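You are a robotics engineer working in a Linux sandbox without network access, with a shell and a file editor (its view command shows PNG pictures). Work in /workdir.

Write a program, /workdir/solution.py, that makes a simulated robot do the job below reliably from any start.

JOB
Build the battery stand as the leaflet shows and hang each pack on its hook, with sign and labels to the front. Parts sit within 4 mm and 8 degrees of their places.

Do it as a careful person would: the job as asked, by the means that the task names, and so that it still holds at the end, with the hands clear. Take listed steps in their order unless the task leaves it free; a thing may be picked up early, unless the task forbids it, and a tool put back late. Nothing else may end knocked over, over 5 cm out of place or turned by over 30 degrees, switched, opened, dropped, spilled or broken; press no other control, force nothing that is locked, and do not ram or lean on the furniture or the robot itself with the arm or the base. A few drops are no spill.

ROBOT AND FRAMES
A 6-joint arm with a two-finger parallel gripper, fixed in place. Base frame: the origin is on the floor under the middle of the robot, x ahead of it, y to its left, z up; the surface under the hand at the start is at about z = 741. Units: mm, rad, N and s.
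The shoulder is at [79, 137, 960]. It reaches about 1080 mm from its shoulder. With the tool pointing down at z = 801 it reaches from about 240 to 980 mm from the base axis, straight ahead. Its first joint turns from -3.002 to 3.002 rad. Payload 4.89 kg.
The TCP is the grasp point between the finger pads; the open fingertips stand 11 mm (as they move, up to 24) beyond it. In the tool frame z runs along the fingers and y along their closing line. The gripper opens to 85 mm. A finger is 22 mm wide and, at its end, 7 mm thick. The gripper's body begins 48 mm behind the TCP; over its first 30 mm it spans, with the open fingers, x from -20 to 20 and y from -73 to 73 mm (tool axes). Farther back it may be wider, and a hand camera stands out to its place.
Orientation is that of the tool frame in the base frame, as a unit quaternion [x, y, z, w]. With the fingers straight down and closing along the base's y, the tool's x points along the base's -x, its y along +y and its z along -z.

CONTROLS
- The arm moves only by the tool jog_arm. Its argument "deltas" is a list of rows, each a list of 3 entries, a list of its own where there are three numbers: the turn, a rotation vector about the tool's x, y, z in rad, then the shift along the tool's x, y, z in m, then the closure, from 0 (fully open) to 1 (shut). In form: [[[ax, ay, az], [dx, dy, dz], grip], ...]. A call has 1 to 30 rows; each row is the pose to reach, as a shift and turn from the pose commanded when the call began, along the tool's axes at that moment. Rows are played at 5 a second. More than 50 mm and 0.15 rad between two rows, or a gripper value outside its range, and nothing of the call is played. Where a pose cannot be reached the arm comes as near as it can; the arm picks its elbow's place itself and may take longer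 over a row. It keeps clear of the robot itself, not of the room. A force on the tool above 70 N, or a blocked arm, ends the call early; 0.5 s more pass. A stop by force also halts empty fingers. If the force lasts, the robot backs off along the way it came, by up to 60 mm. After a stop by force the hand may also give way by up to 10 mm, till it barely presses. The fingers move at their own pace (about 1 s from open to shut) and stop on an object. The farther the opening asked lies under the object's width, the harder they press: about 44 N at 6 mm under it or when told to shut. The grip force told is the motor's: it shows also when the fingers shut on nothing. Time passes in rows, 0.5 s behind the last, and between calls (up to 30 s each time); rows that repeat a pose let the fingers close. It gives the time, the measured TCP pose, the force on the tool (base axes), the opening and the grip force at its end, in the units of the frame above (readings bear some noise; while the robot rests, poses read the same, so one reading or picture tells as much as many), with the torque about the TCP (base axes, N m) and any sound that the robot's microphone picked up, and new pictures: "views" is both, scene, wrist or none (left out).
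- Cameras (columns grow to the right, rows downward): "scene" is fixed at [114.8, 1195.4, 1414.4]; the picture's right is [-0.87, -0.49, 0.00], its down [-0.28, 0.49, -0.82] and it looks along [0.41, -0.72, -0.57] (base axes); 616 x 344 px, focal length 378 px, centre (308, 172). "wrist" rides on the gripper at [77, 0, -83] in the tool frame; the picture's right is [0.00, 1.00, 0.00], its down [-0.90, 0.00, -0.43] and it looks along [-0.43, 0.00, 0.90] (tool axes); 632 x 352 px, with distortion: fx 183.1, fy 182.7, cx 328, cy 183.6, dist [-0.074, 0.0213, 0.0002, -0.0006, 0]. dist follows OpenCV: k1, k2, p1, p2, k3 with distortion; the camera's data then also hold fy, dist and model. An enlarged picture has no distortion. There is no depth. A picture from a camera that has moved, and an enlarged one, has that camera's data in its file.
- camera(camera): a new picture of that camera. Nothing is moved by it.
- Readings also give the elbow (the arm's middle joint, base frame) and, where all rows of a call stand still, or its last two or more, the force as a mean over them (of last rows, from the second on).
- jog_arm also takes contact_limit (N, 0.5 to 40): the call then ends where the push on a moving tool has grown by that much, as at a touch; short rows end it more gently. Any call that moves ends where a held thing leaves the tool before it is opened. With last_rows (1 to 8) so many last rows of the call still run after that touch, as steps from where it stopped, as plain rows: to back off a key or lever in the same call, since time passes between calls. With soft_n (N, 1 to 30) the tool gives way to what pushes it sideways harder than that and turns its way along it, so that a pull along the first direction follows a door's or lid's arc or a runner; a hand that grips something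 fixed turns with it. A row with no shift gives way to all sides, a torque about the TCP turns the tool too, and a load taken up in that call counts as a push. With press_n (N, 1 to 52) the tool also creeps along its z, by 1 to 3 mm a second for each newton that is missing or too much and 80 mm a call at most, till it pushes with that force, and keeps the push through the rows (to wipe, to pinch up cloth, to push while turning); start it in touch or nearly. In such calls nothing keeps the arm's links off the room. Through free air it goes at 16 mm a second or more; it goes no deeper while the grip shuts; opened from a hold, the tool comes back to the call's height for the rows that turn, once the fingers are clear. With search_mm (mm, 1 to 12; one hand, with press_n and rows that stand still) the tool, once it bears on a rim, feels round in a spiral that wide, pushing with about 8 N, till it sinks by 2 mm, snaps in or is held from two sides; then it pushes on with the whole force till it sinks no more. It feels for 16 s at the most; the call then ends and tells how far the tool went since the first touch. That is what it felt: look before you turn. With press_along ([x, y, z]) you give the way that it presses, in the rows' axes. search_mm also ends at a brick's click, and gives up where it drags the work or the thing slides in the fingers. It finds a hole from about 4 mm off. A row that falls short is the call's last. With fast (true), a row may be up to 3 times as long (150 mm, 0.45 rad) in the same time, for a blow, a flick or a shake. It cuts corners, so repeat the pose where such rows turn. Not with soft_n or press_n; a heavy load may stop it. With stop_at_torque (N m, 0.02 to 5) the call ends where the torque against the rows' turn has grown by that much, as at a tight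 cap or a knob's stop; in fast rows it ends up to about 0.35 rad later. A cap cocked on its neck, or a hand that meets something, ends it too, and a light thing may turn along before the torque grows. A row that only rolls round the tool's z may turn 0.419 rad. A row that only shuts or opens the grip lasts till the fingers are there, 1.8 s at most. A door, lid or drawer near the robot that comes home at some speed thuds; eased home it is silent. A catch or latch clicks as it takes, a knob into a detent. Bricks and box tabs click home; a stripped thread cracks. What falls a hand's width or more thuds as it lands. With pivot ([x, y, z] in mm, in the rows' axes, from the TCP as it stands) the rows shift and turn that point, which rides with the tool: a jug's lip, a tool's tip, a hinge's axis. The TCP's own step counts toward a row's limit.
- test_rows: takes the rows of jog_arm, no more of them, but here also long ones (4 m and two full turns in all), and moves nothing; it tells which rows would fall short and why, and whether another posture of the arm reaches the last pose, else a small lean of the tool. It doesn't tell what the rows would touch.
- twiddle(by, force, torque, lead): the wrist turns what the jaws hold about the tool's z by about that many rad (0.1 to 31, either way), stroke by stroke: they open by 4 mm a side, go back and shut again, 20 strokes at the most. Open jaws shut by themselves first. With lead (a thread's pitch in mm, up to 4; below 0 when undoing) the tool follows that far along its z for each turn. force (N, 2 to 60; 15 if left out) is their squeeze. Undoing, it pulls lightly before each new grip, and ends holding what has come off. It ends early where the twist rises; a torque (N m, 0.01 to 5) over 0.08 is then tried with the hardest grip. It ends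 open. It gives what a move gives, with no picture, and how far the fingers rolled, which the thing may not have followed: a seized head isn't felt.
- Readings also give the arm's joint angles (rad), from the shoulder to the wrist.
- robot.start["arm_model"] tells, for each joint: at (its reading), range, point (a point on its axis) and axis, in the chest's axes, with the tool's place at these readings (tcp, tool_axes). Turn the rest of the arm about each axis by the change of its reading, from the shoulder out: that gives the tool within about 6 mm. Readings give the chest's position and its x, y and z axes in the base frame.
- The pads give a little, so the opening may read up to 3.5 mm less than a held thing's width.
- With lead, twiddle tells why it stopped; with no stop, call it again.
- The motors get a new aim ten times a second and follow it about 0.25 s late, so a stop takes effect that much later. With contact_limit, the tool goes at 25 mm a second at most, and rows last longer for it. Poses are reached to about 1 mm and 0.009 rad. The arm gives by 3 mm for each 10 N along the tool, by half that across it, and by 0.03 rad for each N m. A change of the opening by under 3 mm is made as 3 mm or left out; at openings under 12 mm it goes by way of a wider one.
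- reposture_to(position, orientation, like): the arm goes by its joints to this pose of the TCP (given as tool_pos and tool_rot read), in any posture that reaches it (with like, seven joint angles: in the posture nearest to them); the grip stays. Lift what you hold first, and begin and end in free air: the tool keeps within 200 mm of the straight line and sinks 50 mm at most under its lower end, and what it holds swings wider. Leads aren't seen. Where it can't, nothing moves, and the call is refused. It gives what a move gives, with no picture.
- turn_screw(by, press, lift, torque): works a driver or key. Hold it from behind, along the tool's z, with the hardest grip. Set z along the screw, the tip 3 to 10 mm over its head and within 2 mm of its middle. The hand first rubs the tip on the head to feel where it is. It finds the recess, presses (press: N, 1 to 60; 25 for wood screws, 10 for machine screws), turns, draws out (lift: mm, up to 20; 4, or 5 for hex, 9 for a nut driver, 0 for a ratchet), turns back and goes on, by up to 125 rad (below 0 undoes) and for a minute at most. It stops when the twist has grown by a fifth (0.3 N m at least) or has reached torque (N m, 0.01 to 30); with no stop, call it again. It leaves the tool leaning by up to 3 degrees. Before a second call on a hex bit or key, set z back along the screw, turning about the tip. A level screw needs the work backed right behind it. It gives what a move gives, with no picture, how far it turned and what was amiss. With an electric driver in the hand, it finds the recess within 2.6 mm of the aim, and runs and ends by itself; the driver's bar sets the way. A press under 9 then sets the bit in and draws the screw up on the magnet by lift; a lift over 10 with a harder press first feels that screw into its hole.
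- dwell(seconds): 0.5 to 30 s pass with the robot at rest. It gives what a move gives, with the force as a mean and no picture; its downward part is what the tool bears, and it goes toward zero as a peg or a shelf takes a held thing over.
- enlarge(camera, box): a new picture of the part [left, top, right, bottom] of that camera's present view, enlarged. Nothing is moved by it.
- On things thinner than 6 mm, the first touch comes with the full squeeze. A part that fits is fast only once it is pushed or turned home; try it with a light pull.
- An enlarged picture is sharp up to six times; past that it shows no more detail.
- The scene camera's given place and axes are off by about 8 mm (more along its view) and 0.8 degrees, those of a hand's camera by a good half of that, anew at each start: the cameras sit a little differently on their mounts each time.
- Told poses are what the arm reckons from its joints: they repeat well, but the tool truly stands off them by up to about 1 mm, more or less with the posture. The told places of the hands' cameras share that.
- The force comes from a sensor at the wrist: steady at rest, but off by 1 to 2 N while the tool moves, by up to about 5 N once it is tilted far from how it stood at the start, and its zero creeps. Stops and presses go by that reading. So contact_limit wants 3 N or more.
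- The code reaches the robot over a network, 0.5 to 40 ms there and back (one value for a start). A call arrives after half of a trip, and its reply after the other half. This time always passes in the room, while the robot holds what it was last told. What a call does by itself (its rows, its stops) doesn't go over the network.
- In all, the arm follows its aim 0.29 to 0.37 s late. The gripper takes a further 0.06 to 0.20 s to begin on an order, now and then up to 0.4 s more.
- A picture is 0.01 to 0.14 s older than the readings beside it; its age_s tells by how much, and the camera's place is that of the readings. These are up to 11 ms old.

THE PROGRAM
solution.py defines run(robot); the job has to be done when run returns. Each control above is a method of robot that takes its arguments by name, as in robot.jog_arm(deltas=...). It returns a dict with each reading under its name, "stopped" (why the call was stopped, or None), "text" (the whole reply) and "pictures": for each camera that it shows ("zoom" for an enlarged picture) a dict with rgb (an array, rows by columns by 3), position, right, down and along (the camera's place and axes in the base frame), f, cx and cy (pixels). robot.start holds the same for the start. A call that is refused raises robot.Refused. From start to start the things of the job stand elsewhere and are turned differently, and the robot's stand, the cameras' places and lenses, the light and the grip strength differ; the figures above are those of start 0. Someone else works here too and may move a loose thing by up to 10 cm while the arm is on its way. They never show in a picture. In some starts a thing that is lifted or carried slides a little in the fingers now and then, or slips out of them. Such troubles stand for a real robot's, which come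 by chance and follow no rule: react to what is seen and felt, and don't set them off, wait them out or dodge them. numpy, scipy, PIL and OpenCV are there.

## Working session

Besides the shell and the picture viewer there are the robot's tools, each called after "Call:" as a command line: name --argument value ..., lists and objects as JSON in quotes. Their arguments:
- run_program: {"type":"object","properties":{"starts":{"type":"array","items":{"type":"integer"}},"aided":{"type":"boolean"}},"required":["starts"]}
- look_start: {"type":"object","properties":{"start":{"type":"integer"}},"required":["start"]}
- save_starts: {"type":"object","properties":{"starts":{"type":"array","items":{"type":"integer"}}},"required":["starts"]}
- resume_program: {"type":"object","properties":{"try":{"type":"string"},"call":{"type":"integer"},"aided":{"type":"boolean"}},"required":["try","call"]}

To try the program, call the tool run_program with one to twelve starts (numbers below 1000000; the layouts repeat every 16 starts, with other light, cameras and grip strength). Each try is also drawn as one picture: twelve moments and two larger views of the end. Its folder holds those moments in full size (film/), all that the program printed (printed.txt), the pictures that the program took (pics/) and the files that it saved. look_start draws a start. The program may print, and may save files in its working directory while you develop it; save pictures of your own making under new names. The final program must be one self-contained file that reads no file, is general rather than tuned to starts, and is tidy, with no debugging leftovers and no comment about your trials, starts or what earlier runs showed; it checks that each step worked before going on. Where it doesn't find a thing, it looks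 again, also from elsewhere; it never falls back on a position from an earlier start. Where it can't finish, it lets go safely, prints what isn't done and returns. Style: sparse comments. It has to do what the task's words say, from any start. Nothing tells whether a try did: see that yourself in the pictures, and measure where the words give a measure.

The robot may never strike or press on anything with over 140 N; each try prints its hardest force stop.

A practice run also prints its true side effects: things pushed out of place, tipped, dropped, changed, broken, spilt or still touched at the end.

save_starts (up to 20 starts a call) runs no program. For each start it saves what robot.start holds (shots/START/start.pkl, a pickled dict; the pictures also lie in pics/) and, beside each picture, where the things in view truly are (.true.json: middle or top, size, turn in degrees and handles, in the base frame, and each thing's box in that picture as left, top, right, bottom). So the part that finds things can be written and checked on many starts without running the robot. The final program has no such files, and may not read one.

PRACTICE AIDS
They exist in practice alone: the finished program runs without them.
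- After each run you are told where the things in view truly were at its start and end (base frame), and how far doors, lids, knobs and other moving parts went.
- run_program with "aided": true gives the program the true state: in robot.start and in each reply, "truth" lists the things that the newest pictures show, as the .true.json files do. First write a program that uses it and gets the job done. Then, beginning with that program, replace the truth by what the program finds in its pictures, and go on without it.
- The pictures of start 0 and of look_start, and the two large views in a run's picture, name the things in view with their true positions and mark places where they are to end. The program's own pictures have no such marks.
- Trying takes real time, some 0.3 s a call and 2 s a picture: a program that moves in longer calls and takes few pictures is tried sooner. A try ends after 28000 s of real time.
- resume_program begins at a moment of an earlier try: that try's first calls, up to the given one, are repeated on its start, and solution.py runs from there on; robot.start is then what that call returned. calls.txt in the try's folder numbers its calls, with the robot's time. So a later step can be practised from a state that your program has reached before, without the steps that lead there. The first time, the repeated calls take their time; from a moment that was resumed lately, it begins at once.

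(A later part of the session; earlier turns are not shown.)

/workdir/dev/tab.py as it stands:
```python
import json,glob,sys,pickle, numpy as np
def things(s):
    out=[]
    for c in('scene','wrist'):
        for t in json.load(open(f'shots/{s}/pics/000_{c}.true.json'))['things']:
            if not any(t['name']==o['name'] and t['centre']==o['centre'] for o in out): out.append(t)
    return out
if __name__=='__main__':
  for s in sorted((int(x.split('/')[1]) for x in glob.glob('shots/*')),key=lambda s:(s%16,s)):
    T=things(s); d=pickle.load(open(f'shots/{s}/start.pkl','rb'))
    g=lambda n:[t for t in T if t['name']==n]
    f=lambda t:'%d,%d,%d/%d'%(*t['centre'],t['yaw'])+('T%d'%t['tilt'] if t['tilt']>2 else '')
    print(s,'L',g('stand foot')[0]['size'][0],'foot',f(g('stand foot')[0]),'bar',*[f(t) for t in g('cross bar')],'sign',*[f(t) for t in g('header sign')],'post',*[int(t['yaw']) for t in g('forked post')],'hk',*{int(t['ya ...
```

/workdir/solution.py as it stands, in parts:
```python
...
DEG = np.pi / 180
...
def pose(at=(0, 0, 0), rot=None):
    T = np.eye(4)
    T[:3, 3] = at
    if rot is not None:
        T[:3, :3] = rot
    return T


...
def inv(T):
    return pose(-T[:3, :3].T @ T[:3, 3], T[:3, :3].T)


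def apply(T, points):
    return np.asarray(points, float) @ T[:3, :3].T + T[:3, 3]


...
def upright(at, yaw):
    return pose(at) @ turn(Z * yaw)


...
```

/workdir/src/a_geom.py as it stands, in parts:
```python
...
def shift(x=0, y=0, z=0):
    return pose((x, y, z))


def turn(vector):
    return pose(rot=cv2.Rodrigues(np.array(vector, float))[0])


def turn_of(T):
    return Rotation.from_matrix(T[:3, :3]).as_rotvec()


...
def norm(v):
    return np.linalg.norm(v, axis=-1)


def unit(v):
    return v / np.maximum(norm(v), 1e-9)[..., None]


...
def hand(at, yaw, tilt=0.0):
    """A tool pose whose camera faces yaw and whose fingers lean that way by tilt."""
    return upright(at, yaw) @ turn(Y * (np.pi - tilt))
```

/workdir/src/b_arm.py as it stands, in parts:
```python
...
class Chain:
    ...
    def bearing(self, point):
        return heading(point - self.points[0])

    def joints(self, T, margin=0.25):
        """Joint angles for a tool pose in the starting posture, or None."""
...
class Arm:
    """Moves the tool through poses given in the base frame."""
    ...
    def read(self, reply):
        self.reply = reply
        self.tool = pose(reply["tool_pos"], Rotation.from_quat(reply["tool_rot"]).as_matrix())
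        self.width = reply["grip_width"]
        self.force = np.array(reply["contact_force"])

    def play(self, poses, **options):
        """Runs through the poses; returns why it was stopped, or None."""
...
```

View /workdir/tmp/a.png

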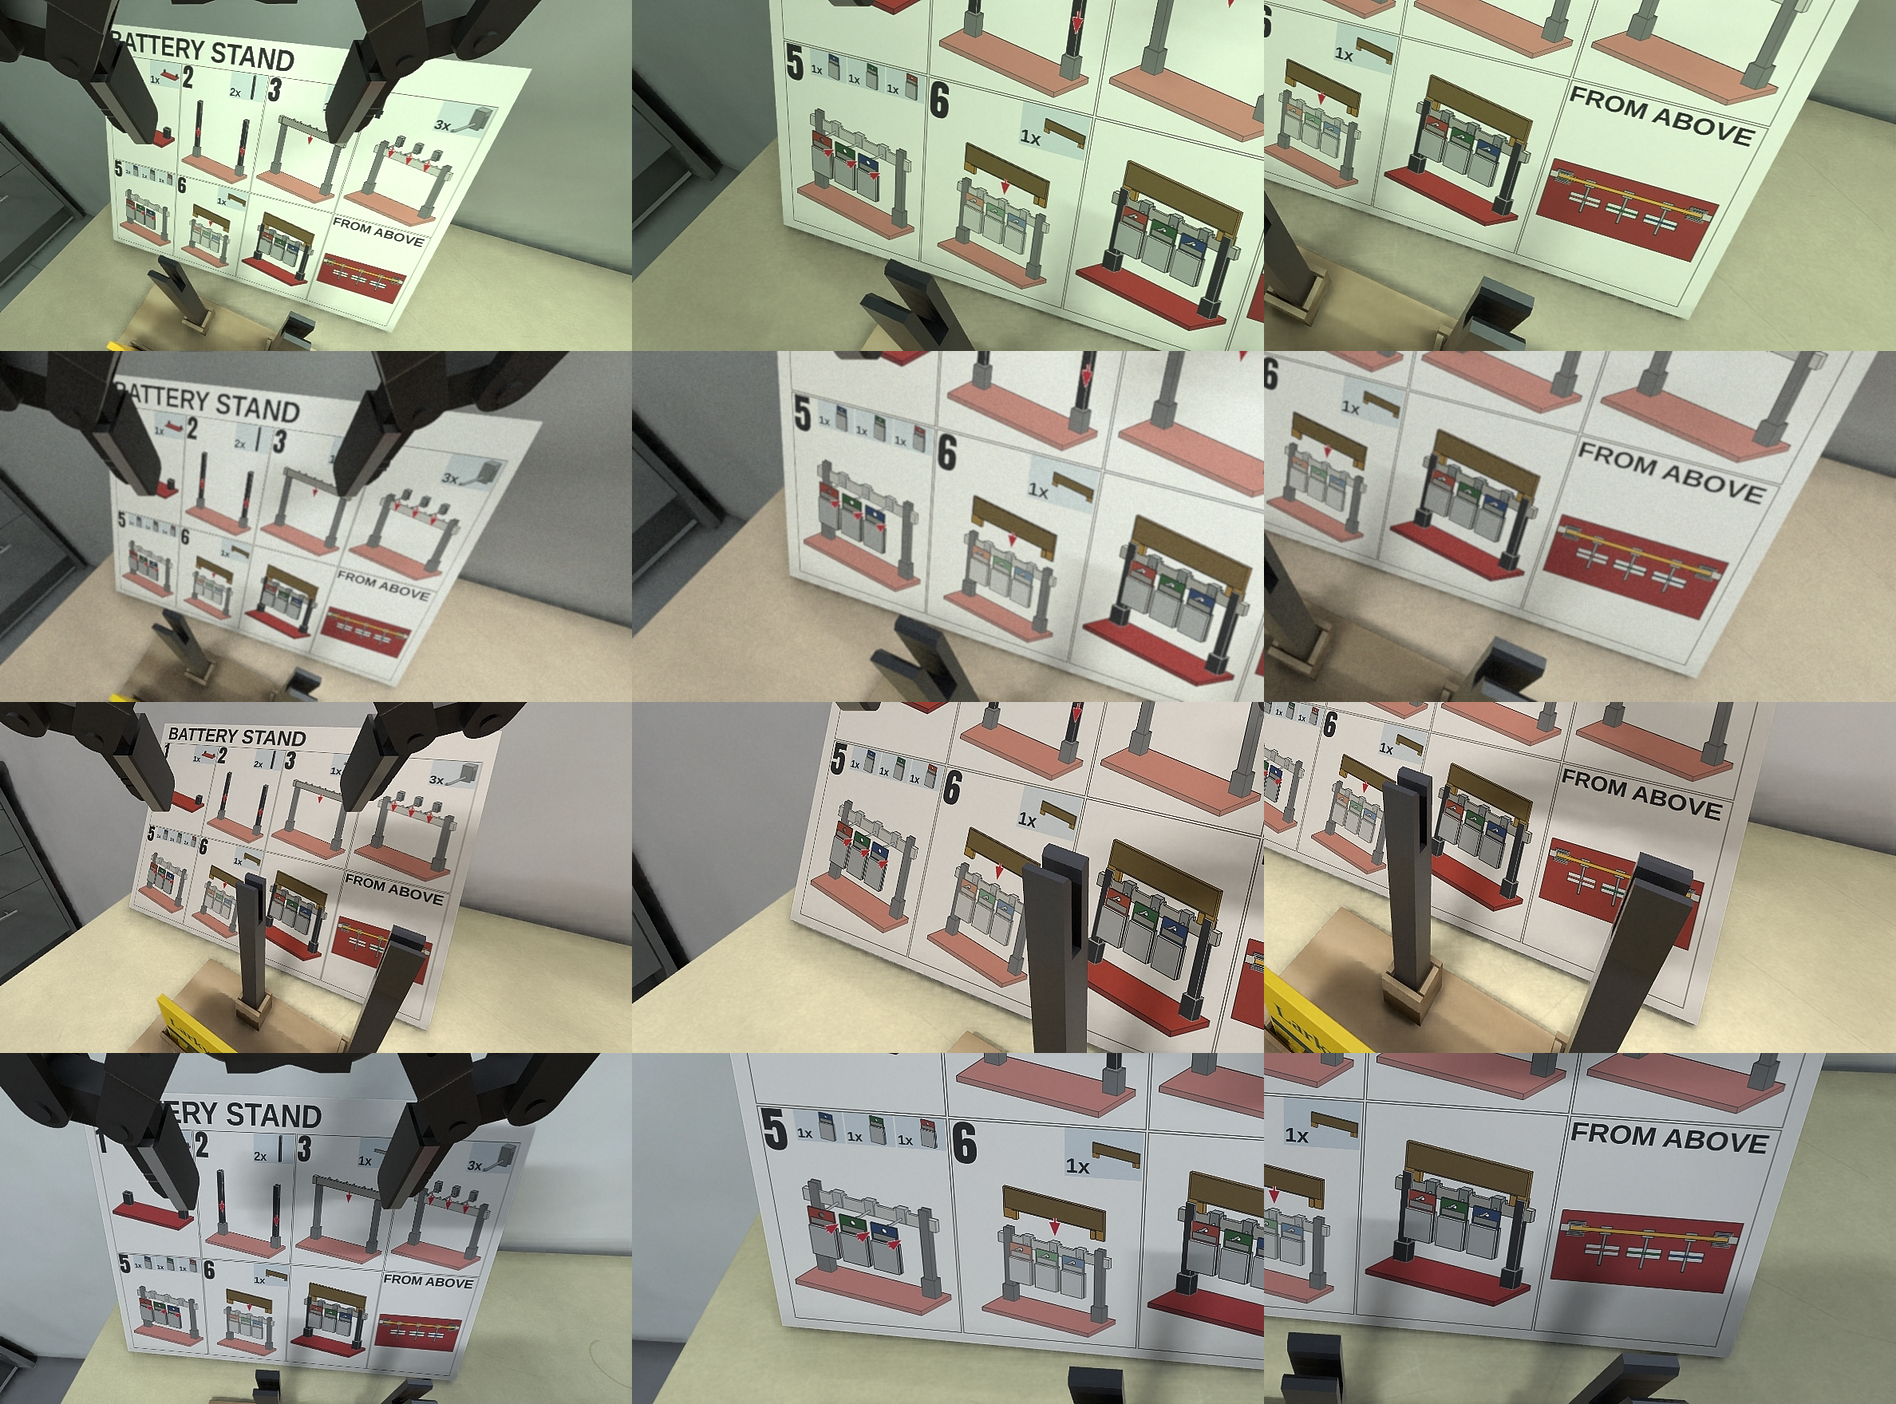

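```bash
cd /workdir; cat > tmp/t.py <<'E'
import pickle, numpy as np, sys, cv2
sys.path.insert(0,'dev'); sys.path.insert(0,'.')
from tab import things
from solution import *
from PIL import Image
rows=[]
for s in (12,1):
    D,T=pickle.load(open(f'runs/007_start{s}/data.pkl','rb'))
    rows.append(np.hstack([(255*(d[3]['rgb']/255.)**.6).astype(np.uint8) for d in D if d[0] in('fl','fr','fw')]))
    M=[inv(d[1])@pose(d[3]['position'],np.array([d[3][k] for k in('right','down','along')]).T) for d in D]
    print(np.mean(M,0).round(4)[:3],np.std(M,0).round(4)[:3,3])
crops=[]
for s in (2,20,21,22,7,8,9,10,27,29,14,15):
    p=pickle.load(open(f'shots/{s}/start.pkl','rb'))['pictures']['scene']
    t=[t for t in things(s) if t['name']=='header sign'][0]
    q=apply(inv(pose(p['position'],np.array([p[k] for k in('right','down','along')]).T)),apply(upright(t['centre'],t['yaw']*DEG),[-110,175,20]))
    u,v=q[:2]/q[2]*p['f']+[p['cx'],p['cy']]
    crops.append(cv2.resize(cv2.getRectSubPix(p['rgb'],(105,75),(u,v)),(316,226),interpolation=cv2.INTER_CUBIC))
rows+=[np.hstack(crops[:6]),np.hstack(crops[6:])]
Image.fromarray(np.vstack(rows)).save('tmp/a.png')
E
python3 tmp/t.py
```

```text
[[-3.00000e-04 -9.02300e-01 -4.31100e-01  7.69397e+01]
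 [ 1.00000e+00 -4.00000e-04  1.00000e-04  5.59900e-01]
 [-3.00000e-04 -4.31000e-01  9.02400e-01 -8.31359e+01]] [0.1177 0.1282 0.1104]
[[-2.00000e-03 -9.03000e-01 -4.29700e-01  7.69869e+01]
 [ 1.00000e+00 -1.80000e-03 -1.00000e-03  5.37600e-01]
 [ 1.00000e-04 -4.29700e-01  9.03000e-01 -8.31664e+01]] [0.1248 0.1666 0.1572]
```

View /workdir/tmp/a.png

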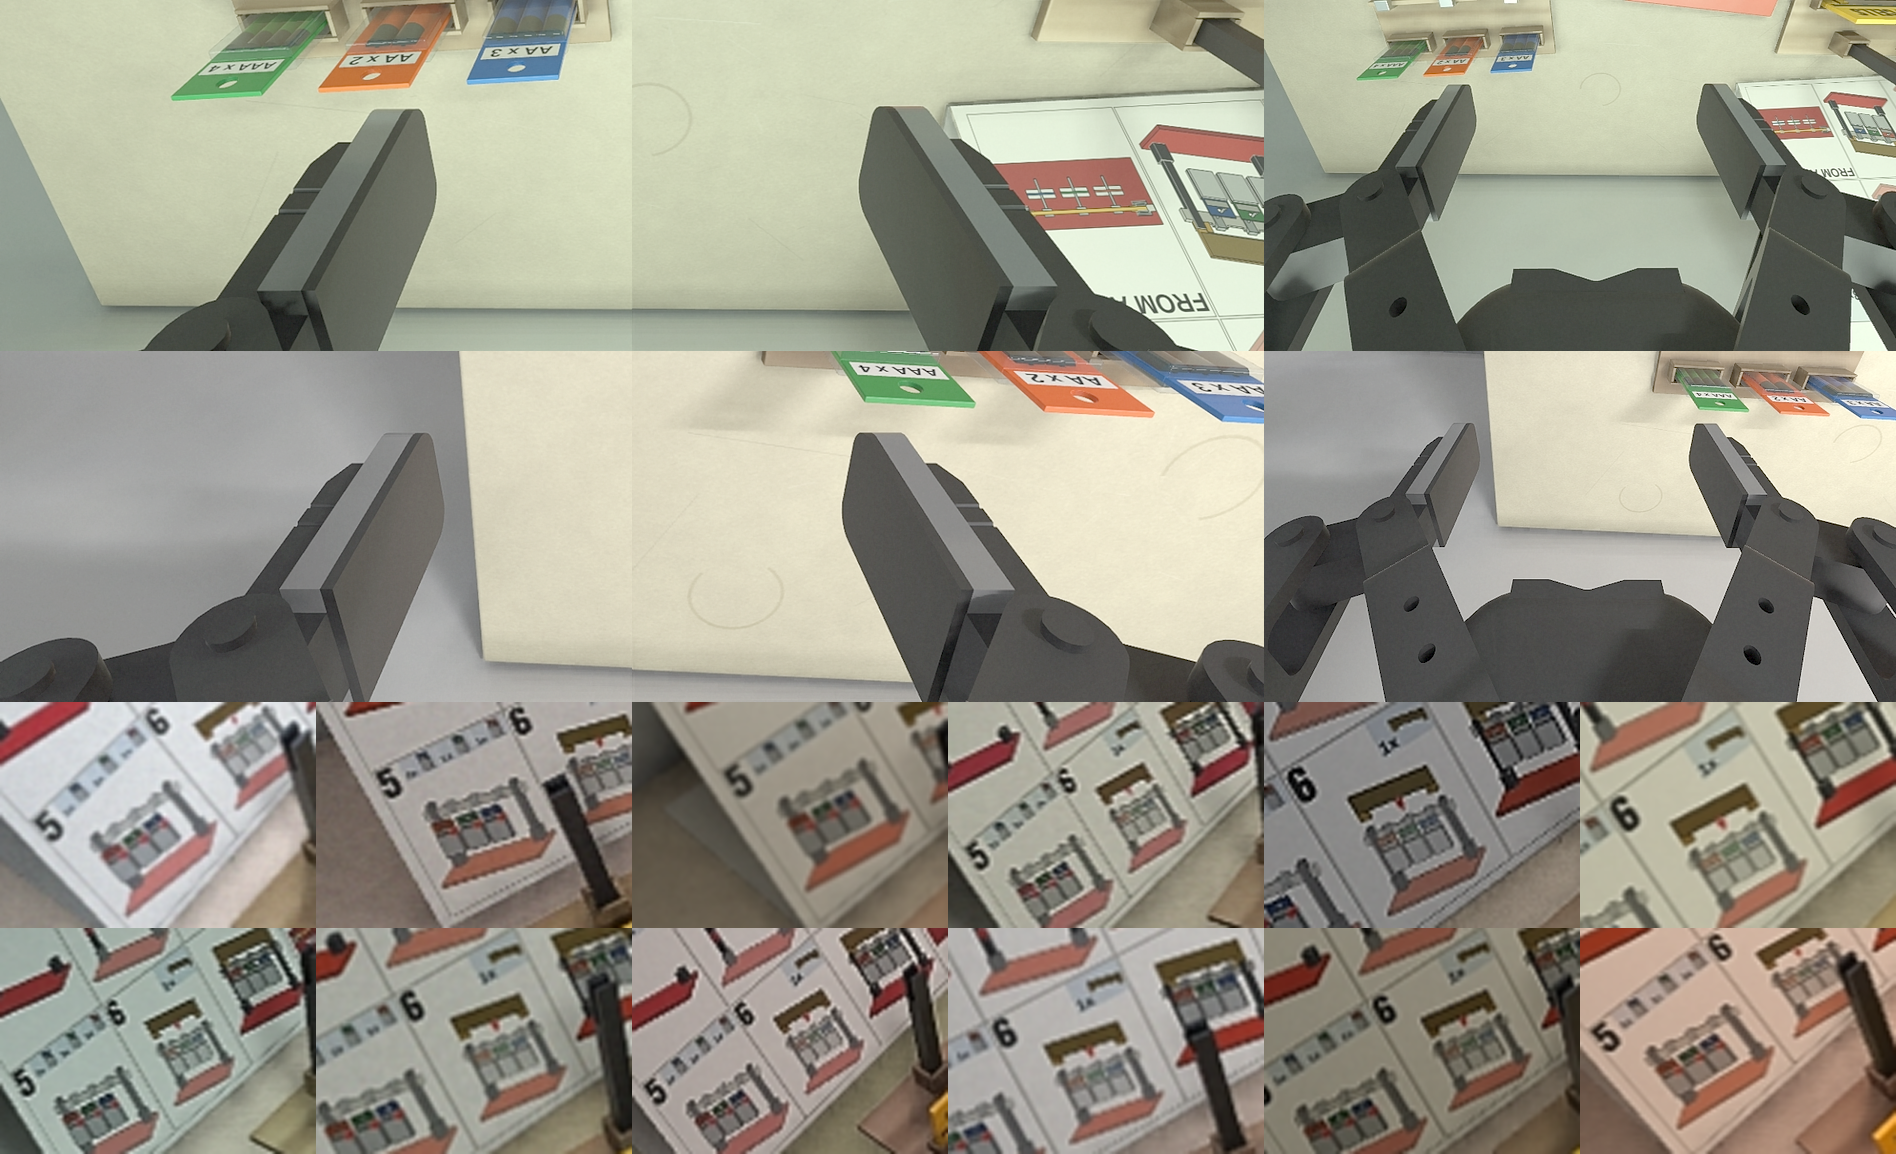

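```bash
cd /workdir; cat > src/c_parts.py <<'E'

# ---------------------------------------------------------------- the kit

class Box:
    """A rounded box; unpainted ones only stand in the way and are not looked for."""

    def __init__(self, x, y, z, paint=None, radius=0.0, frame=np.eye(4)):
        low, high = np.array([sorted(v) if np.ndim(v) else (-v, v) for v in (x, y, z)], float).T
        self.frame = frame @ pose((low + high) / 2)
        self.half = (high - low) / 2
        self.paint, self.radius = paint, radius


class Solids:
    """Boxes in one frame, for tests on many points or rays at once."""

    def __init__(self, frames, halves):
        self.frames = np.array(frames).reshape(-1, 4, 4)
        self.halves = np.array(halves).reshape(-1, 3)

    @classmethod
    def of(cls, parts):
        frames, halves = [], []
        for part in parts:
            for box in part.shape.boxes:
                frames.append(part.T @ pose(box.frame[:3, 3] * part.scale, box.frame[:3, :3]))
                halves.append(box.half * part.scale)
        return cls(frames, halves)

    def local(self, points):
        return (points[None] - self.frames[:, None, :3, 3]) @ self.frames[:, :3, :3]

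    def distance(self, points):
        beyond = np.abs(self.local(points)) - self.halves[:, None]
        return norm(np.maximum(beyond, 0)).min(axis=0, initial=1e6)

    def hide(self, points, eye):
        start = self.local(eye[None])
        way = self.local(points) - start + 1e-9
        a, b = (-self.halves[:, None] - start) / way, (self.halves[:, None] - start) / way
        enter, leave = np.minimum(a, b).max(axis=2), np.maximum(a, b).min(axis=2)
        return ((enter < leave) & (enter < 1) & (leave > 0)).any(axis=0)


class Shape:
    """Boxes and points along their edges, each with the normals of the two faces there."""

    def __init__(self, boxes, outlines=()):
        self.boxes = boxes
        solids = Solids([b.frame for b in boxes], [b.half for b in boxes])
        rows = []
        for box, i, sa, sb in itertools.product(boxes, range(3), (-1, 1), (-1, 1)):
            j, k = (i + 1) % 3, (i + 2) % 3
            axes, reach = box.frame[:3, :3].T, box.half[i] - box.radius
            if not box.paint or reach < 0.5:
                continue
            a, b = sa * axes[j], sb * axes[k]
            middle = box.frame[:3, 3] + a * box.half[j] + b * box.half[k]
            points = self.spread(middle - reach * axes[i], middle + reach * axes[i])
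            filled = sum(solids.distance(points + 0.1 * side) < 1e-6 for side in (a + b, a - b, b - a))
            for point, count in zip(points, filled):
                if count in (0, 2):
                    radius = 0 if count else box.radius
                    rows.append((point - radius * (a + b), axes[i], a, b, radius, box.paint))
        for start, end, outward, paint in outlines:
            start, end, outward = (np.array(v, float) for v in (start, end, outward))
            rows += [(p, unit(end - start), outward, 0 * outward, 0, paint) for p in self.spread(start, end)]
        if rows:
            self.points, self.tangents, self.a, self.b, self.radii, self.paints = map(np.array, zip(*rows))
        signs = np.array(list(itertools.product((-1, 1), repeat=3)))
        self.corners = np.vstack([apply(b.frame, signs * b.half) for b in boxes] or [self.points])

    @staticmethod
    def spread(start, end):
        count = int(np.ceil(2.2 * np.sqrt(norm(end - start))))
        return start + np.outer((np.arange(count) + 1) / (count + 1), end - start)


class Part:
    """A shape at a pose: x runs along its front, y to its back, z up."""

    def __init__(self, name, shape, T, scale=1.0):
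        self.name, self.shape, self.T, self.scale = name, shape, T, scale

    def at(self, x=0, y=0, z=0):
        return self.T @ pose(np.array([x, y, z]) * self.scale)

    def world(self, points):
        return apply(self.T, np.array(points) * self.scale)

    def corners(self):
        return self.world(self.shape.corners)

    def placed(self, T):
        return Part(self.name, self.shape, T, self.scale)

E
cat > src/d_kit.py <<'E'

def pocket(x, y, inner, wall, heights, paint):
    a, b = inner
    frame = shift(x, y)
    return ([Box(a + wall, (s * b, s * (b + wall)), heights, paint, 0, frame) for s in (-1, 1)]
            + [Box((s * a, s * (a + wall)), b, heights, paint, 0, frame) for s in (-1, 1)])

SOCKET_X, SOCKET_Y = 100, 34
FOOT = Shape([Box(122, 58, (0, 10), "red", 1.5)]
             + [b for s in (-1, 1) for b in pocket(s * SOCKET_X, SOCKET_Y, (9, 9), 3, (10, 50), "black")])
E
cat > src/e_vision.py <<'E'

# ---------------------------------------------------------------- seeing

def tint(rgb, paint):
    """A number that is higher on this paint than on what lies around it."""
    r, g, b = np.moveaxis(np.log(rgb + 12), -1, 0)
    return {"red": lambda: r - g,
            "orange": lambda: r - g,
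            "yellow": lambda: g - b,
            "green": lambda: g - r,
            "blue": lambda: b - r,
            "black": lambda: -(r + g) / 2,
            "white": lambda: b - 0.75 * r,
            "steel": lambda: 2 * (b - r),
            "wood": lambda: r - 1.5 * g}[paint]()


class Shot:
    """An undistorted picture; its camera's error on the mount is shared in `mount`."""

    def __init__(self, picture, mount, cover=()):
        self.rgb = cv2.GaussianBlur(picture["rgb"].astype(np.float32), (0, 0), 0.7)
        self.told = pose(picture["position"], np.array([picture[k] for k in ("right", "down", "along")]).T)
        self.f, self.centre = picture["f"], np.array([picture["cx"], picture["cy"]]) - CENTRE_OFF
        self.mount, self.cover = mount, list(cover)

    @property
    def T(self):
        return self.told @ self.mount.T

    def project(self, points):
        q = apply(inv(self.T), points)
        return q[..., :2] / np.maximum(q[..., 2:], 1) * self.f + self.centre

    def inside(self, pixels, border=3):
        return ((pixels > border) & (pixels < np.array(self.rgb.shape[1::-1]) - 1 - border)).all(axis=-1)

    def sample(self, pixels, image=None):
        flat = pixels.reshape(len(pixels), -1, 2).astype(np.float32)
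        out = cv2.remap(self.rgb if image is None else image, flat, None, cv2.INTER_LINEAR,
                        borderMode=cv2.BORDER_REPLICATE)
        return out.reshape(pixels.shape[:-1] + out.shape[2:])


class Mount:
    """How a camera sits off its told pose."""

    def __init__(self):
        self.T, self.scale = np.eye(4), 1.0


class Edges:
    """A part's edges as a shot should show them, and the contrast found across each."""
    STEP = 0.5

    def __init__(self, part, shot, solids):
        shape, self.part, self.shot = part.shape, part, shot
        eye = shot.T[:3, 3]
        view = unit(apply(inv(part.T), eye) / part.scale - shape.points)
        a, b = (view * shape.a).sum(1), (view * shape.b).sum(1)
        drawn = norm(shape.b) == 0
        crease = (a > 0) & (b > 0)
        out = unit(np.where((crease | drawn)[:, None], shape.a + shape.b,
                            np.abs(b)[:, None] * shape.a + np.abs(a)[:, None] * shape.b))
        local = shape.points + shape.radii[:, None] * out
        keep = drawn | (a * b < 0) | (np.minimum(a, b) > 0.12) & (shape.radii < 1.2)
        keep &= shot.inside(shot.project(part.world(local)))
        keep[keep] = ~solids.hide(part.world((local + 0.5 * (shape.a + shape.b + view))[keep]), eye)
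        self.index = np.flatnonzero(keep)
        self.count = len(self.index)
        self.local, self.crease, self.paints = local[keep], crease[keep], shape.paints[keep]
        self.pixels = shot.project(part.world(self.local))
        self.along = unit(shot.project(part.world(self.local + shape.tangents[keep])) - self.pixels)
        self.normal = self.along[:, ::-1] * (1, -1)
        outward = shot.project(part.world(self.local + out[keep])) - self.pixels
        self.normal *= np.sign((self.normal * outward).sum(1))[:, None]
        self.weight = np.where(self.crease, 0.5, 1.0)

    def slopes(self, thing):
        """Pixels across each edge for a unit of shift, turn or growth of a part or mount."""
        shot, part = self.shot, self.part
        q = apply(inv(shot.T), part.world(self.local))
        pull = np.c_[self.normal, -(self.normal * q[:, :2]).sum(1) / q[:, 2]] * shot.f / q[:, 2:]
        if thing is shot.mount:
            return -np.c_[pull, np.cross(q, pull), np.zeros(self.count)]
        if thing is not part:
            return np.zeros((self.count, 7))
        pull = pull @ shot.T[:3, :3].T @ part.T[:3, :3]
        return np.c_[pull, np.cross(self.local * part.scale, pull), (self.local * pull).sum(1)]

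    def measure(self, reach):
        self.offsets = np.arange(-reach, reach + 0.1, self.STEP)
        wide = np.arange(-reach - 2.5, reach + 2.6, self.STEP)
        line = self.pixels[:, None] + wide[:, None] * self.normal[:, None]
        rgb = sum(self.shot.sample(line + k * self.along[:, None]) for k in (-1.6, 0, 1.6)) / 3
        slope = norm(rgb[:, 7:-3] - rgb[:, 3:-7])
        contrast = slope / np.sqrt(rgb[:, 5:-5].mean(2) + 30)
        strength = contrast ** 2 / (contrast ** 2 + 0.8) * (0.7 + 0.3 * np.tanh(contrast / 4))
        for paint in set(self.paints):
            rows = (self.paints == paint) & ~self.crease
            value = tint(rgb[rows], paint)
            strength[rows] *= 0.62 + 0.38 * np.tanh((value[:, :-10] - value[:, 10:]) / 0.08)
        left, right = np.roll(slope, 1, 1), np.roll(slope, -1, 1)
        peak = (slope > left) & (slope >= right) & self.shot.inside(line[:, 5:-5], 1)
        peak &= slope > 0.3 * ndimage.maximum_filter1d(slope, 15, axis=1)
        peak[:, [0, -1]] = False
        self.strength = strength * peak
        self.places = self.offsets + peak * self.STEP * (right - left) / (4 * slope - 2 * (left + right) + 1e-6)

    def spread(self, width):
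        """Edge strength by offset, each peak widened to `width` pixels."""
        size = int(2 * width / self.STEP)
        bowl = -0.5 * (np.arange(-size, size + 1) * self.STEP / width) ** 2
        return np.exp(ndimage.grey_dilation(np.log(self.strength + 1e-3), structure=bowl[None]))

    def nearest(self, moved, width):
        merit = self.strength * np.exp(-0.5 * ((self.places - moved[:, None]) / width) ** 2)
        pick = np.arange(self.count), merit.argmax(1)
        return self.places[pick], merit[pick]


def nudge(thing, step):
    thing.T = thing.T @ pose(step[:3]) @ turn(step[3:6])
    thing.scale += step[6]


def leeway(x=0, y=0, z=0, pitch=0, roll=0, yaw=0, scale=0):
    """How far a thing may be off, in its own axes; the angles are in degrees here."""
    return np.array([x, y, z, pitch * DEG, roll * DEG, yaw * DEG, scale])


def best_guess(groups, slopes, total):
    """The move, in units of leeway, that lays the most edges onto contrast."""
    rng = np.random.default_rng(0)
    swings = np.concatenate([norm(J) for J in slopes])
    picks = -total[None]
    for size in (1.3, 0.4, 0.15, 0.06):
        width = float(np.clip(np.median(swings) * size * 0.2, 1.0, 8))
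        tries = np.vstack([picks, picks[rng.integers(len(picks), size=1200)]
                           + size * rng.standard_normal((1200, len(total)))])
        merit = 0
        for group, J in zip(groups, slopes):
            rows = np.arange(0, group.count, 1 + len(swings) // 900)
            table = (group.spread(width) * group.weight[:, None])[rows]
            columns = np.rint((J[rows] @ tries.T - group.offsets[0]) / group.STEP).astype(int)
            merit += np.take_along_axis(table, columns.clip(0, table.shape[1] - 1), 1).mean(0) * group.count
        merit = merit / len(swings) - 0.004 * ((tries + total) ** 2).sum(1)
        picks = tries[np.argsort(-merit)[:20]]
    return picks[0]


def fit(sightings, free, others=(), search=True):
    """Moves the free things, within their leeways, so that (part, shot) pairs match the pictures.

    Returns the share of the edges that lie on contrast afterwards."""
    total = np.zeros(7 * len(free))
    score = 0.0
    for width in (None, 2.0, 1.2, 1.0)[0 if search else 1:]:
        groups = [Edges(part, shot, Solids.of({part, *others, *shot.cover} if part.shape.boxes else []))
                  for part, shot in sightings]
        groups = [g for g in groups if g.count]
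        if sum(g.count for g in groups) < 12:
            return 0.0
        slopes = [np.hstack([g.slopes(thing) * room for thing, room in free.items()]) for g in groups]
        for group, J in zip(groups, slopes):
            group.measure(int(3 * width + 1 if width else np.clip(3 * np.percentile(norm(J), 80), 6, 90)))
        step = np.zeros_like(total) if width else best_guess(groups, slopes, total)
        for _ in range(4 if width else 0):
            found = [g.nearest(J @ step, width) for g, J in zip(groups, slopes)]
            places, merit = (np.concatenate(v) for v in zip(*found))
            J, weight = np.vstack(slopes), np.concatenate([g.weight for g in groups])
            score = merit @ weight / weight.sum()
            weighted = J.T * merit * weight / 2
            step = np.linalg.solve(weighted @ J + np.eye(len(total)), weighted @ places - total)
        total += step
        for (thing, room), share in zip(free.items(), step.reshape(-1, 7)):
            nudge(thing, share * room)
    return score

CENTRE_OFF=0.5
E
cat > dev/lib.py <<'E'
import glob, pickle, sys, time, os
from PIL import Image
for _f in sorted(glob.glob('/workdir/src/*.py')): exec(compile(open(_f).read(),_f,'exec'))
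np.set_printoptions(precision=2,suppress=True,linewidth=170)
def draw(shot,parts,others=(),k=1,crop=None):
    im=cv2.resize((255*(shot.rgb.clip(0,255)/255)**.75).astype(np.uint8),None,fx=k,fy=k,interpolation=cv2.INTER_CUBIC)
    for part in parts:
        e=Edges(part,shot,Solids.of({part,*others,*shot.cover} if part.shape.boxes else []))
        if not e.count: continue
        e.measure(4); pl,m=e.nearest(np.zeros(e.count),1.)
        for p,w in zip(e.pixels,m):
            cv2.circle(im,tuple(np.rint(((p+.5)*k-.5)*16).astype(int)),12,(0,255,0) if w>.4 else (255,0,255),-1,cv2.LINE_AA,4)
    return im
def tile(ims,cols,name='tmp/a.png',sc=1):
    h=max(i.shape[0] for i in ims); w=max(i.shape[1] for i in ims); rows=(len(ims)+cols-1)//cols
    M=np.zeros((h*rows,w*cols,3),np.uint8)
    for k,i in enumerate(ims): M[k//cols*h:k//cols*h+i.shape[0],k%cols*w:k%cols*w+i.shape[1]]=i
    if sc!=1: M=cv2.resize(M,None,fx=sc,fy=sc,interpolation=cv2.INTER_AREA)
    Image.fromarray(M).save('/workdir/'+name)
def show(T): return f'{T[:3,3]} {turn_of(T)/DEG}'
E
cat > tmp/t.py <<'E'
exec(open('dev/lib.py').read())
for s in (12,28,1,3):
  for CENTRE_OFF in (0,.5):
    D,T=pickle.load(open(f'runs/007_start{s}/data.pkl','rb'))
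    m=Mount(); shots=[Shot(d[3],m) for d in D if d[0]=='foot']
    f=T['stand foot']; foot=Part('foot',FOOT,upright([*f['centre'][:2],f['foot_top_z'][0]],f['yaw']*DEG),f['size'][0]/244)
    t=time.time()
    sc=fit([(foot,x) for x in shots],{foot:leeway(2,2,2,0,0,1,.01),m:leeway(4,4,4,.5,.5,.5)})
    for i in range(3): sc=fit([(foot,x) for x in shots],{foot:leeway(2,2,2,0,0,1,.01),m:leeway(4,4,4,.5,.5,.5)},search=False)
    print(s,CENTRE_OFF,round(sc,3),show(foot.T),round(foot.scale*244,2),f['centre'],f['foot_top_z'],f['yaw'],f['size'][0],'mount',show(m.T),round(time.time()-t,1))
  if s==12: tile([draw(x,[foot],k=2)[50:650,250:1000] for x in shots[1:5]],2)
E
python3 tmp/t.py
```

```text
12 0 0.497 [543.25 322.41 738.17] [ 0.   0.  83.5] 243.44 [542.0, 322.0, 761.0] [736.0, 786.0] 83.0 244.0 mount [-4.49  0.12  2.21] [ 0.21  0.47 -0.22] 0.3
12 0.5 0.5 [543.31 322.69 737.89] [ 0.    0.   83.85] 244.06 [542.0, 322.0, 761.0] [736.0, 786.0] 83.0 244.0 mount [-5.   -0.14  2.12] [ 0.23  0.56 -0.55] 0.3
28 0 0.496 [543.03 321.56 737.74] [ 0.    0.   83.56] 242.98 [542.0, 322.0, 761.0] [736.0, 786.0] 83.0 244.0 mount [-2.28  2.74  6.04] [ 0.46  0.66 -0.71] 0.3
28 0.5 0.497 [543.06 321.58 737.62] [ 0.    0.   83.59] 243.46 [542.0, 322.0, 761.0] [736.0, 786.0] 83.0 244.0 mount [-2.48  2.56  5.56] [ 0.48  0.63 -0.75] 0.3
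1 0 0.51 [495.26 433.23 736.07] [  0.     0.   -50.97] 237.77 [496.0, 434.0, 760.0] [735.0, 784.0] -50.0 238.0 mount [-1.11  3.98 -3.86] [ 0.35 -0.51  0.52] 0.3
1 0.5 0.511 [495.27 433.16 736.06] [  0.     0.   -51.02] 237.85 [496.0, 434.0, 760.0] [735.0, 784.0] -50.0 238.0 mount [-1.59  3.65 -3.93] [ 0.35 -0.5   0.58] 0.3
3 0 0.517 [564.21 220.94 731.67] [  0.    0.  129.6] 234.27 [565.0, 221.0, 754.0] [730.0, 778.0] 129.0 235.0 mount [ 0.32 -1.67 -7.48] [-0.05 -0.21  0.09] 0.3
3 0.5 0.522 [564.19 220.92 731.6 ] [  0.    0.  129.7] 234.17 [565.0, 221.0, 754.0] [730.0, 778.0] 129.0 235.0 mount [-0.15 -2.03 -7.25] [-0.04 -0.17  0.02] 0.3
```

View /workdir/tmp/a.png

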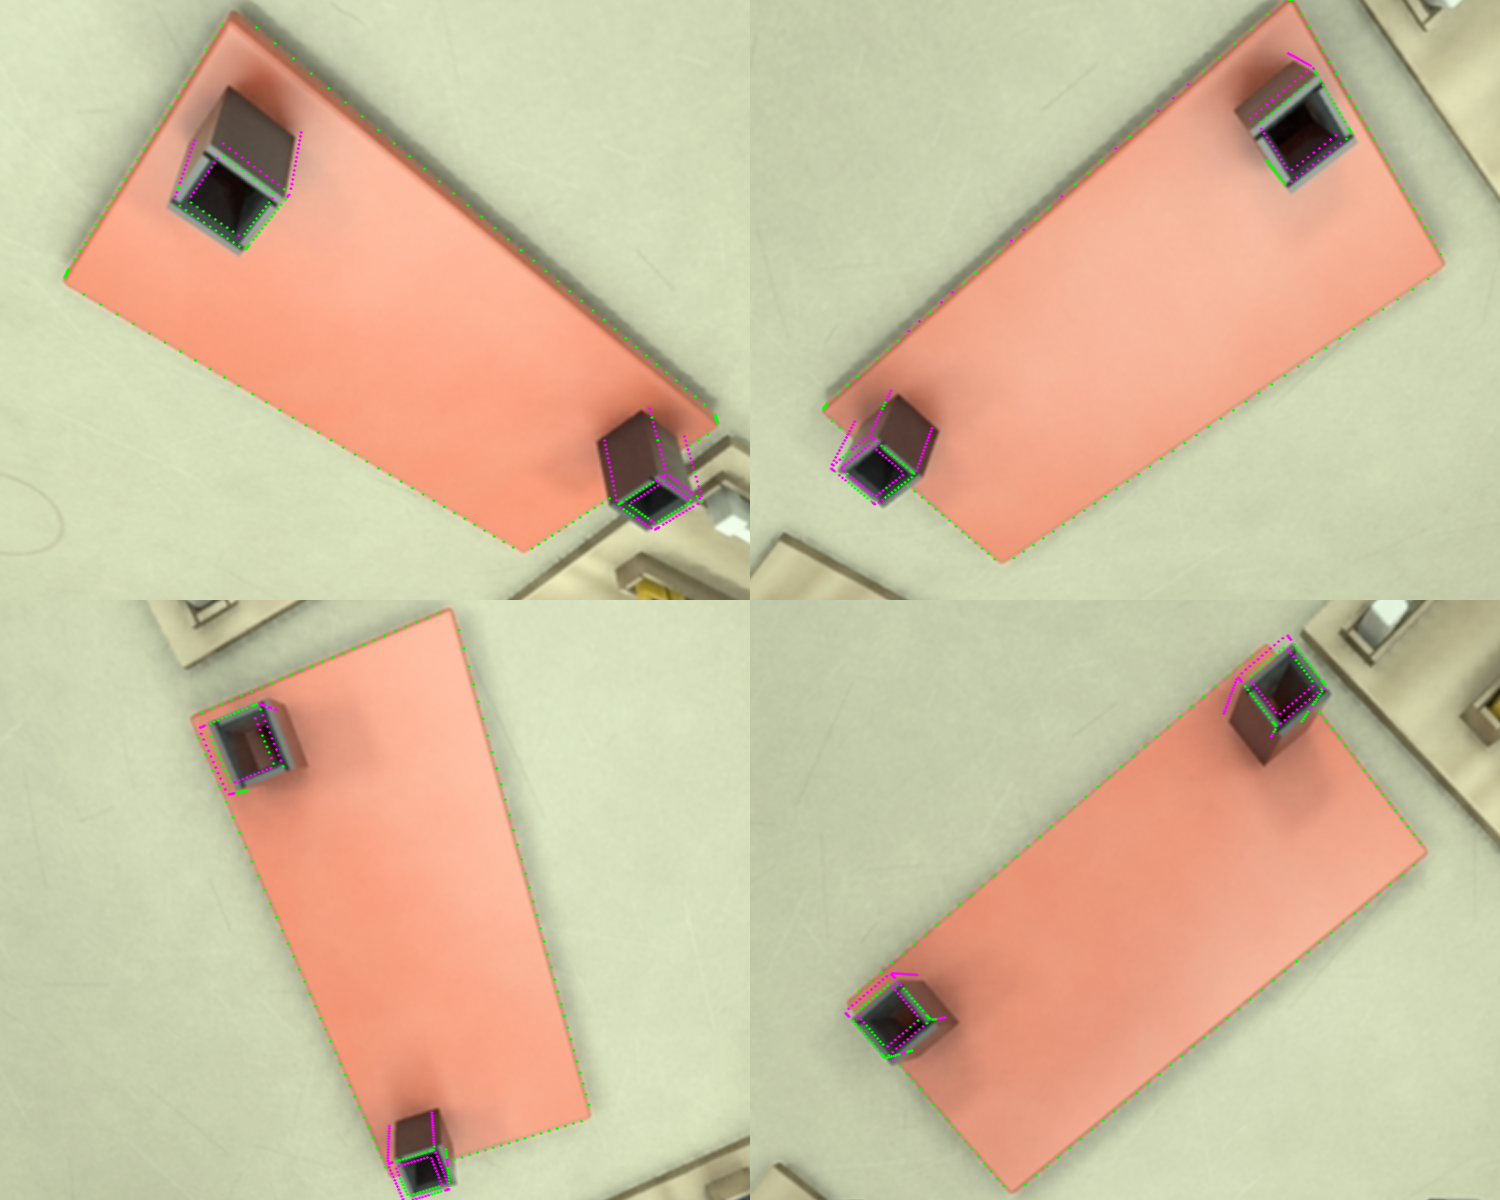

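```bash
cd /workdir; python3 - <<'E'
import re
p='src/c_parts.py'; s=open(p).read()
old=s[s.index("            filled = sum("):s.index("        signs = np.array")]
new='''            sides = np.array([a + b, a - b, b - a])
            vacant = np.array([solids.distance(points + 0.1 * side) > 0 for side in sides]).T
            for point, free in zip(points, vacant):
                if free.sum() % 2:
                    radius = box.radius * free[0]
                    rows.append((point - radius * (a + b), axes[i], a, b, sides[free][0], radius, box.paint))
        for start, end, out, paint in outlines:
            start, end, out = (np.array(v, float) for v in (start, end, out))
            rows += [(p, unit(end - start), out, 0 * out, 0 * out, 0, paint) for p in self.spread(start, end)]
        if rows:
            (self.points, self.tangents, self.a, self.b, self.air,
             self.radii, self.paints) = map(np.array, zip(*rows))
'''
open(p,'w').write(s.replace(old,new))
p='src/e_vision.py'; s=open(p).read()
open(p,'w').write(s.replace("0.5 * (shape.a + shape.b + view)","0.5 * (shape.air + view)"))
E
cat >> dev/lib.py <<'E'
def merit(sights,others,width):
    tot=0;n=0
    for part,shot in sights:
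        e=Edges(part,shot,Solids.of({part,*others,*shot.cover} if part.shape.boxes else []))
        if e.count:
            e.measure(int(3*width+1)); tot+=e.nearest(np.zeros(e.count),width)[1]@e.weight; n+=e.weight.sum()
    return tot/max(n,1)
def tune(make,P,sets,refit,plan=((3,2.),(1.5,1.5),(.6,1.),(.4,1.))):
    def put(Q):
        sh=make(**Q)
        for sights,_ in sets:
            for part,_ in sights: part.shape=sh
    for span,width in plan:
        for k in P:
            xs=P[k]+np.linspace(-span,span,9); ys=[]
            for x in xs:
                put({**P,k:x}); ys.append(np.mean([merit(s,o,width) for s,o in sets]))
            P[k]=round(float(xs[np.argmax(ndimage.gaussian_filter1d(ys,.7,mode='nearest'))]),2)
        put(P); r=refit()
    print(P,r)
    return P
E
cat > dev/collect2.py <<'E'
CAM=pose((77,0,-83),np.array([[0,1,0],[-.9027,0,-.4303],[-.4303,0,.9027]]).T)
def run(robot):
    import pickle
    a=Arm(robot); D=[]; TT=list(robot.start['truth'])
    def zoom(tag,box):
        o=robot.enlarge(camera='wrist',box=[float(b) for b in box]); D.append((tag,a.tool.copy(),a.width,o['pictures']['zoom'],box))
        TT.extend(t for t in o['truth'] if not any(t['name']==u['name'] and norm(np.subtract(t['centre'],u['centre']))<20 for u in TT))
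    def zoomat(tag,pts):
        q=apply(inv(a.tool@CAM),pts); n=q[:,:2]/q[:,2:]; r2=(n**2).sum(1)[:,None]
        uv=n*(1-.074*r2+.0213*r2*r2)*183+[328,183.6]
        lo=np.maximum(uv.min(0)-8,0); hi=np.minimum(uv.max(0)+8,[632,352])
        if (hi-lo).min()>10: zoom(tag,[*lo,*hi])
    def view(t,yaw,tilt,dist,off=8):
        H=hand((0,0,0),yaw*DEG,tilt*DEG); ray=H[:3,:3]@[-np.sin(off*DEG),0,np.cos(off*DEG)]
        H[:3,3]=t-ray*dist-H[:3,:3]@CAM[:3,3]
        if a.chain.joints(H) is None: print('skip',t,yaw,tilt); return False
        A=a.aim.copy(); B=H.copy(); A[2,3]=max(A[2,3],990); B[2,3]=max(B[2,3],990)
        a.play(a.chain.line(a.aim,A)+a.chain.line(A,B)+a.chain.line(B,H)+[H]); return True
    def box(t,lo=(-.5,-.5,-.5),hi=(.5,.5,.5)):
        return apply(upright(t['centre'],t['yaw']*DEG),np.array(list(itertools.product(*zip(lo,hi))))*t['size'])
    g=lambda n:sorted([t for t in TT if t['name']==n],key=lambda t:t['centre'][1])
    zoom('fl',[185,190,290,280]); zoom('fr',[366,190,471,280]); zoom('fw',[150,185,506,352])
    f=g('stand foot')[0]; c=np.array(f['centre']); b=a.chain.bearing(c)/DEG
    for yaw,tilt,dist in((0,30,340),(-80,10,320),(-150,0,320),(0,-20,300),(80,10,320)):
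        if view(c,b+yaw,tilt,dist,15): zoomat('foot',box(f))
    sk=box(f,(-.47,.15,-.3),(-.33,.42,.5))
    for yaw,tilt,dist in((0,50,170),(0,-8,160),(-90,30,170)):
        if view(sk.mean(0),f['yaw']-90+yaw,tilt,dist): zoomat('socket',sk)
    h=g('display hook')[2]; k=g('battery pack')[2]; B=g('hook and battery board')[0]
    for yaw,tilt,dist in((-90,60,200),(-90,0,220),(-40,40,200),(0,0,220),(0,50,200),(50,35,220),(-135,20,260)):
        if view(np.array(h['centre'])+[20,0,0],h['yaw']+90+yaw,tilt,dist,0): zoomat('hook',box(h)); zoomat('pack',box(k)); zoomat('rack',box(B))
    r=g('cross bar')[0]; s=g('header sign')[0]
    for yaw,tilt,dist in((0,45,270),(30,20,280),(80,10,290),(-30,30,270)):
        if view(np.array(r['centre']),r['yaw']+90+yaw,tilt,dist,0):
            zoomat('frame',np.vstack([box(r),box(s)]))
            for t,n in((r,'bar'),(s,'sign')): zoomat(n,box(t,hi=(-.1,.5,.5))); zoomat(n,box(t,lo=(.1,-.5,-.5)))
    p=g('forked post')[0]; top=box(p,lo=(-.5,-.5,.2))
    for yaw,tilt,dist in((0,45,200),(45,25,190),(90,55,190),(90,10,170),(130,20,190)):
        if view(top.mean(0),p['yaw']+90+yaw,tilt,dist,12): zoomat('post',top); zoomat('post',box(p))
    pickle.dump((D,TT),open('data.pkl','wb'))
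E
cat src/a_geom.py src/b_arm.py dev/collect2.py > solution.py
```

```text
(no output)
```

Call:
run_program --starts '[12]' --aided true

```text
start 12: the program ran to its end; ended at 93 s after 83 calls; force stops 0; side effects: none; picture: runs/008_start12/film.png
truly, at the start (base frame, mm): stand foot middle [542.0, 322.0, 761.0], turned 83.0 degrees; forked post middle [654.0, 649.0, 832.0], turned -91.0 degrees; forked post middle [653.0, 549.0, 832.0], turned -91.0 degrees; cross bar middle [532.0, 601.0, 758.0], turned -91.0 degrees; header sign middle [594.0, 600.0, 778.0], turned -91.0 degrees; display hook middle [546.0, 89.0, 772.0], turned -86.0 degrees; battery pack middle [647.0, 17.0, 790.0], turned -86.0 degrees; display hook middle [551.0, 11.0, 772.0], turned -86.0 degrees; battery pack middle [652.0, -61.0, 790.0], turned -86.0 degrees; display hook middle [556.0, -67.0, 772.0], turned -86.0 degrees; battery pack middle [642.0, 95.0, 790.0], turned -86.0 degrees; hook and battery board middle [592.0, 14.0, 757.0], turned -86.0 degrees
truly, at the end (base frame, mm): stand foot middle [542.0, 322.0, 761.0], turned 83.0 degrees; forked post middle [654.0, 649.0, 832.0], turned -91.0 degrees; forked post middle [653.0, 549.0, 832.0], turned -91.0 degrees; cross bar middle [532.0, 601.0, 758.0], turned -91.0 degrees; header sign middle [594.0, 600.0, 778.0], turned -91.0 degrees; display hook middle [546.0, 89.0, 772.0], turned -86.0 degrees; battery pack middle [647.0, 17.0, 790.0], turned -86.0 degrees; display hook middle [551.0, 11.0, 772.0], turned -86.0 degrees; battery pack middle [652.0, -61.0, 790.0], turned -86.0 degrees; display hook middle [556.0, -67.0, 772.0], turned -86.0 degrees; battery pack middle [642.0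, 95.0, 790.0], turned -86.0 degrees; stand leaflet middle [813.0, 634.0, 869.0], turned -87.0 degrees; frame parts board middle [594.0, 600.0, 754.0], turned -91.0 degrees
skip [566.  89. 772.] 4.0 50
```

```bash
cd /workdir; cat > tmp/t.py <<'E'
exec(open('dev/lib.py').read())
def make(sx,sy,sw,top,pl,w,r=1.):
    return Shape([Box(122,w,(0,pl),'red',r)]+[Box(sw,sw,(pl,top),'black',0,shift(s*sx,sy)) for s in(-1,1)])
P=dict(sx=98,sy=33,sw=12,top=50,pl=10,w=58)
sets=[];st=[]
for s in ('007_start28','007_start1','007_start3','008_start12'):
    D,T=pickle.load(open(f'runs/{s}/data.pkl','rb'))
    if isinstance(T,list): T={t['name']:t for t in T}
    m=Mount(); shots=[Shot(d[3],m) for d in D if d[0] in('foot','socket')]
    f=T['stand foot']; foot=Part('foot',make(**P),upright([*f['centre'][:2],f['foot_top_z'][0]],f['yaw']*DEG),f['size'][0]/244)
    sets.append(([(foot,x) for x in shots],[])); st.append((foot,m,f))
def refit():
    return [round(fit(s[0],{foot:leeway(2,2,2,0,0,1,.01),m:leeway(4,4,4,.5,.5,.5)},search=first),3) for s,(foot,m,f) in zip(sets,st)]
first=True; refit(); refit(); first=False
tune(make,P,sets,refit)
for CENTRE_OFF in(0,1,.5):
    refit();print(CENTRE_OFF,refit())
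for foot,m,f in st: print(show(foot.T),round(foot.scale*244,2),f['centre'],f['foot_top_z'],f['yaw'],f['size'][0],'mount',show(m.T))
ims=[draw(x,[foot]) for x in shots[-3:]]
g=lambda n:[draw(Shot(d[3],m),[]) for d in D if d[0]==n]
tile(ims+[g('post')[4],g('post')[6],g('hook')[0]],3)
E
python3 tmp/t.py
```

```text
{'sx': 100.03, 'sy': 30.0, 'sw': 12.23, 'top': 48.12, 'pl': 9.85, 'w': 57.87} [np.float64(0.849), np.float64(0.877), np.float64(0.851), np.float64(0.757)]
0 [np.float64(0.849), np.float64(0.877), np.float64(0.851), np.float64(0.757)]
1 [np.float64(0.849), np.float64(0.877), np.float64(0.851), np.float64(0.757)]
0.5 [np.float64(0.849), np.float64(0.877), np.float64(0.851), np.float64(0.756)]
[542.96 321.58 737.98] [ 0.    0.   83.18] 242.84 [542.0, 322.0, 761.0] [736.0, 786.0] 83.0 244.0 mount [-2.    2.23  6.6 ] [ 0.47  0.47 -0.39]
[495.37 433.27 736.02] [  0.     0.   -50.99] 237.65 [496.0, 434.0, 760.0] [735.0, 784.0] -50.0 238.0 mount [-1.45  3.05 -3.21] [ 0.28 -0.52  0.53]
[564.11 220.86 731.87] [  0.     0.   129.67] 234.27 [565.0, 221.0, 754.0] [730.0, 778.0] 129.0 235.0 mount [-0.46 -1.85 -7.26] [-0.02 -0.14  0.07]
[543.18 322.7  738.96] [ 0.    0.   82.89] 244.12 [542.0, 322.0, 761.0] [736.0, 786.0] 83.0 244.0 mount [0.28 0.31 1.72] [ 0.2  -0.48  0.02]
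```

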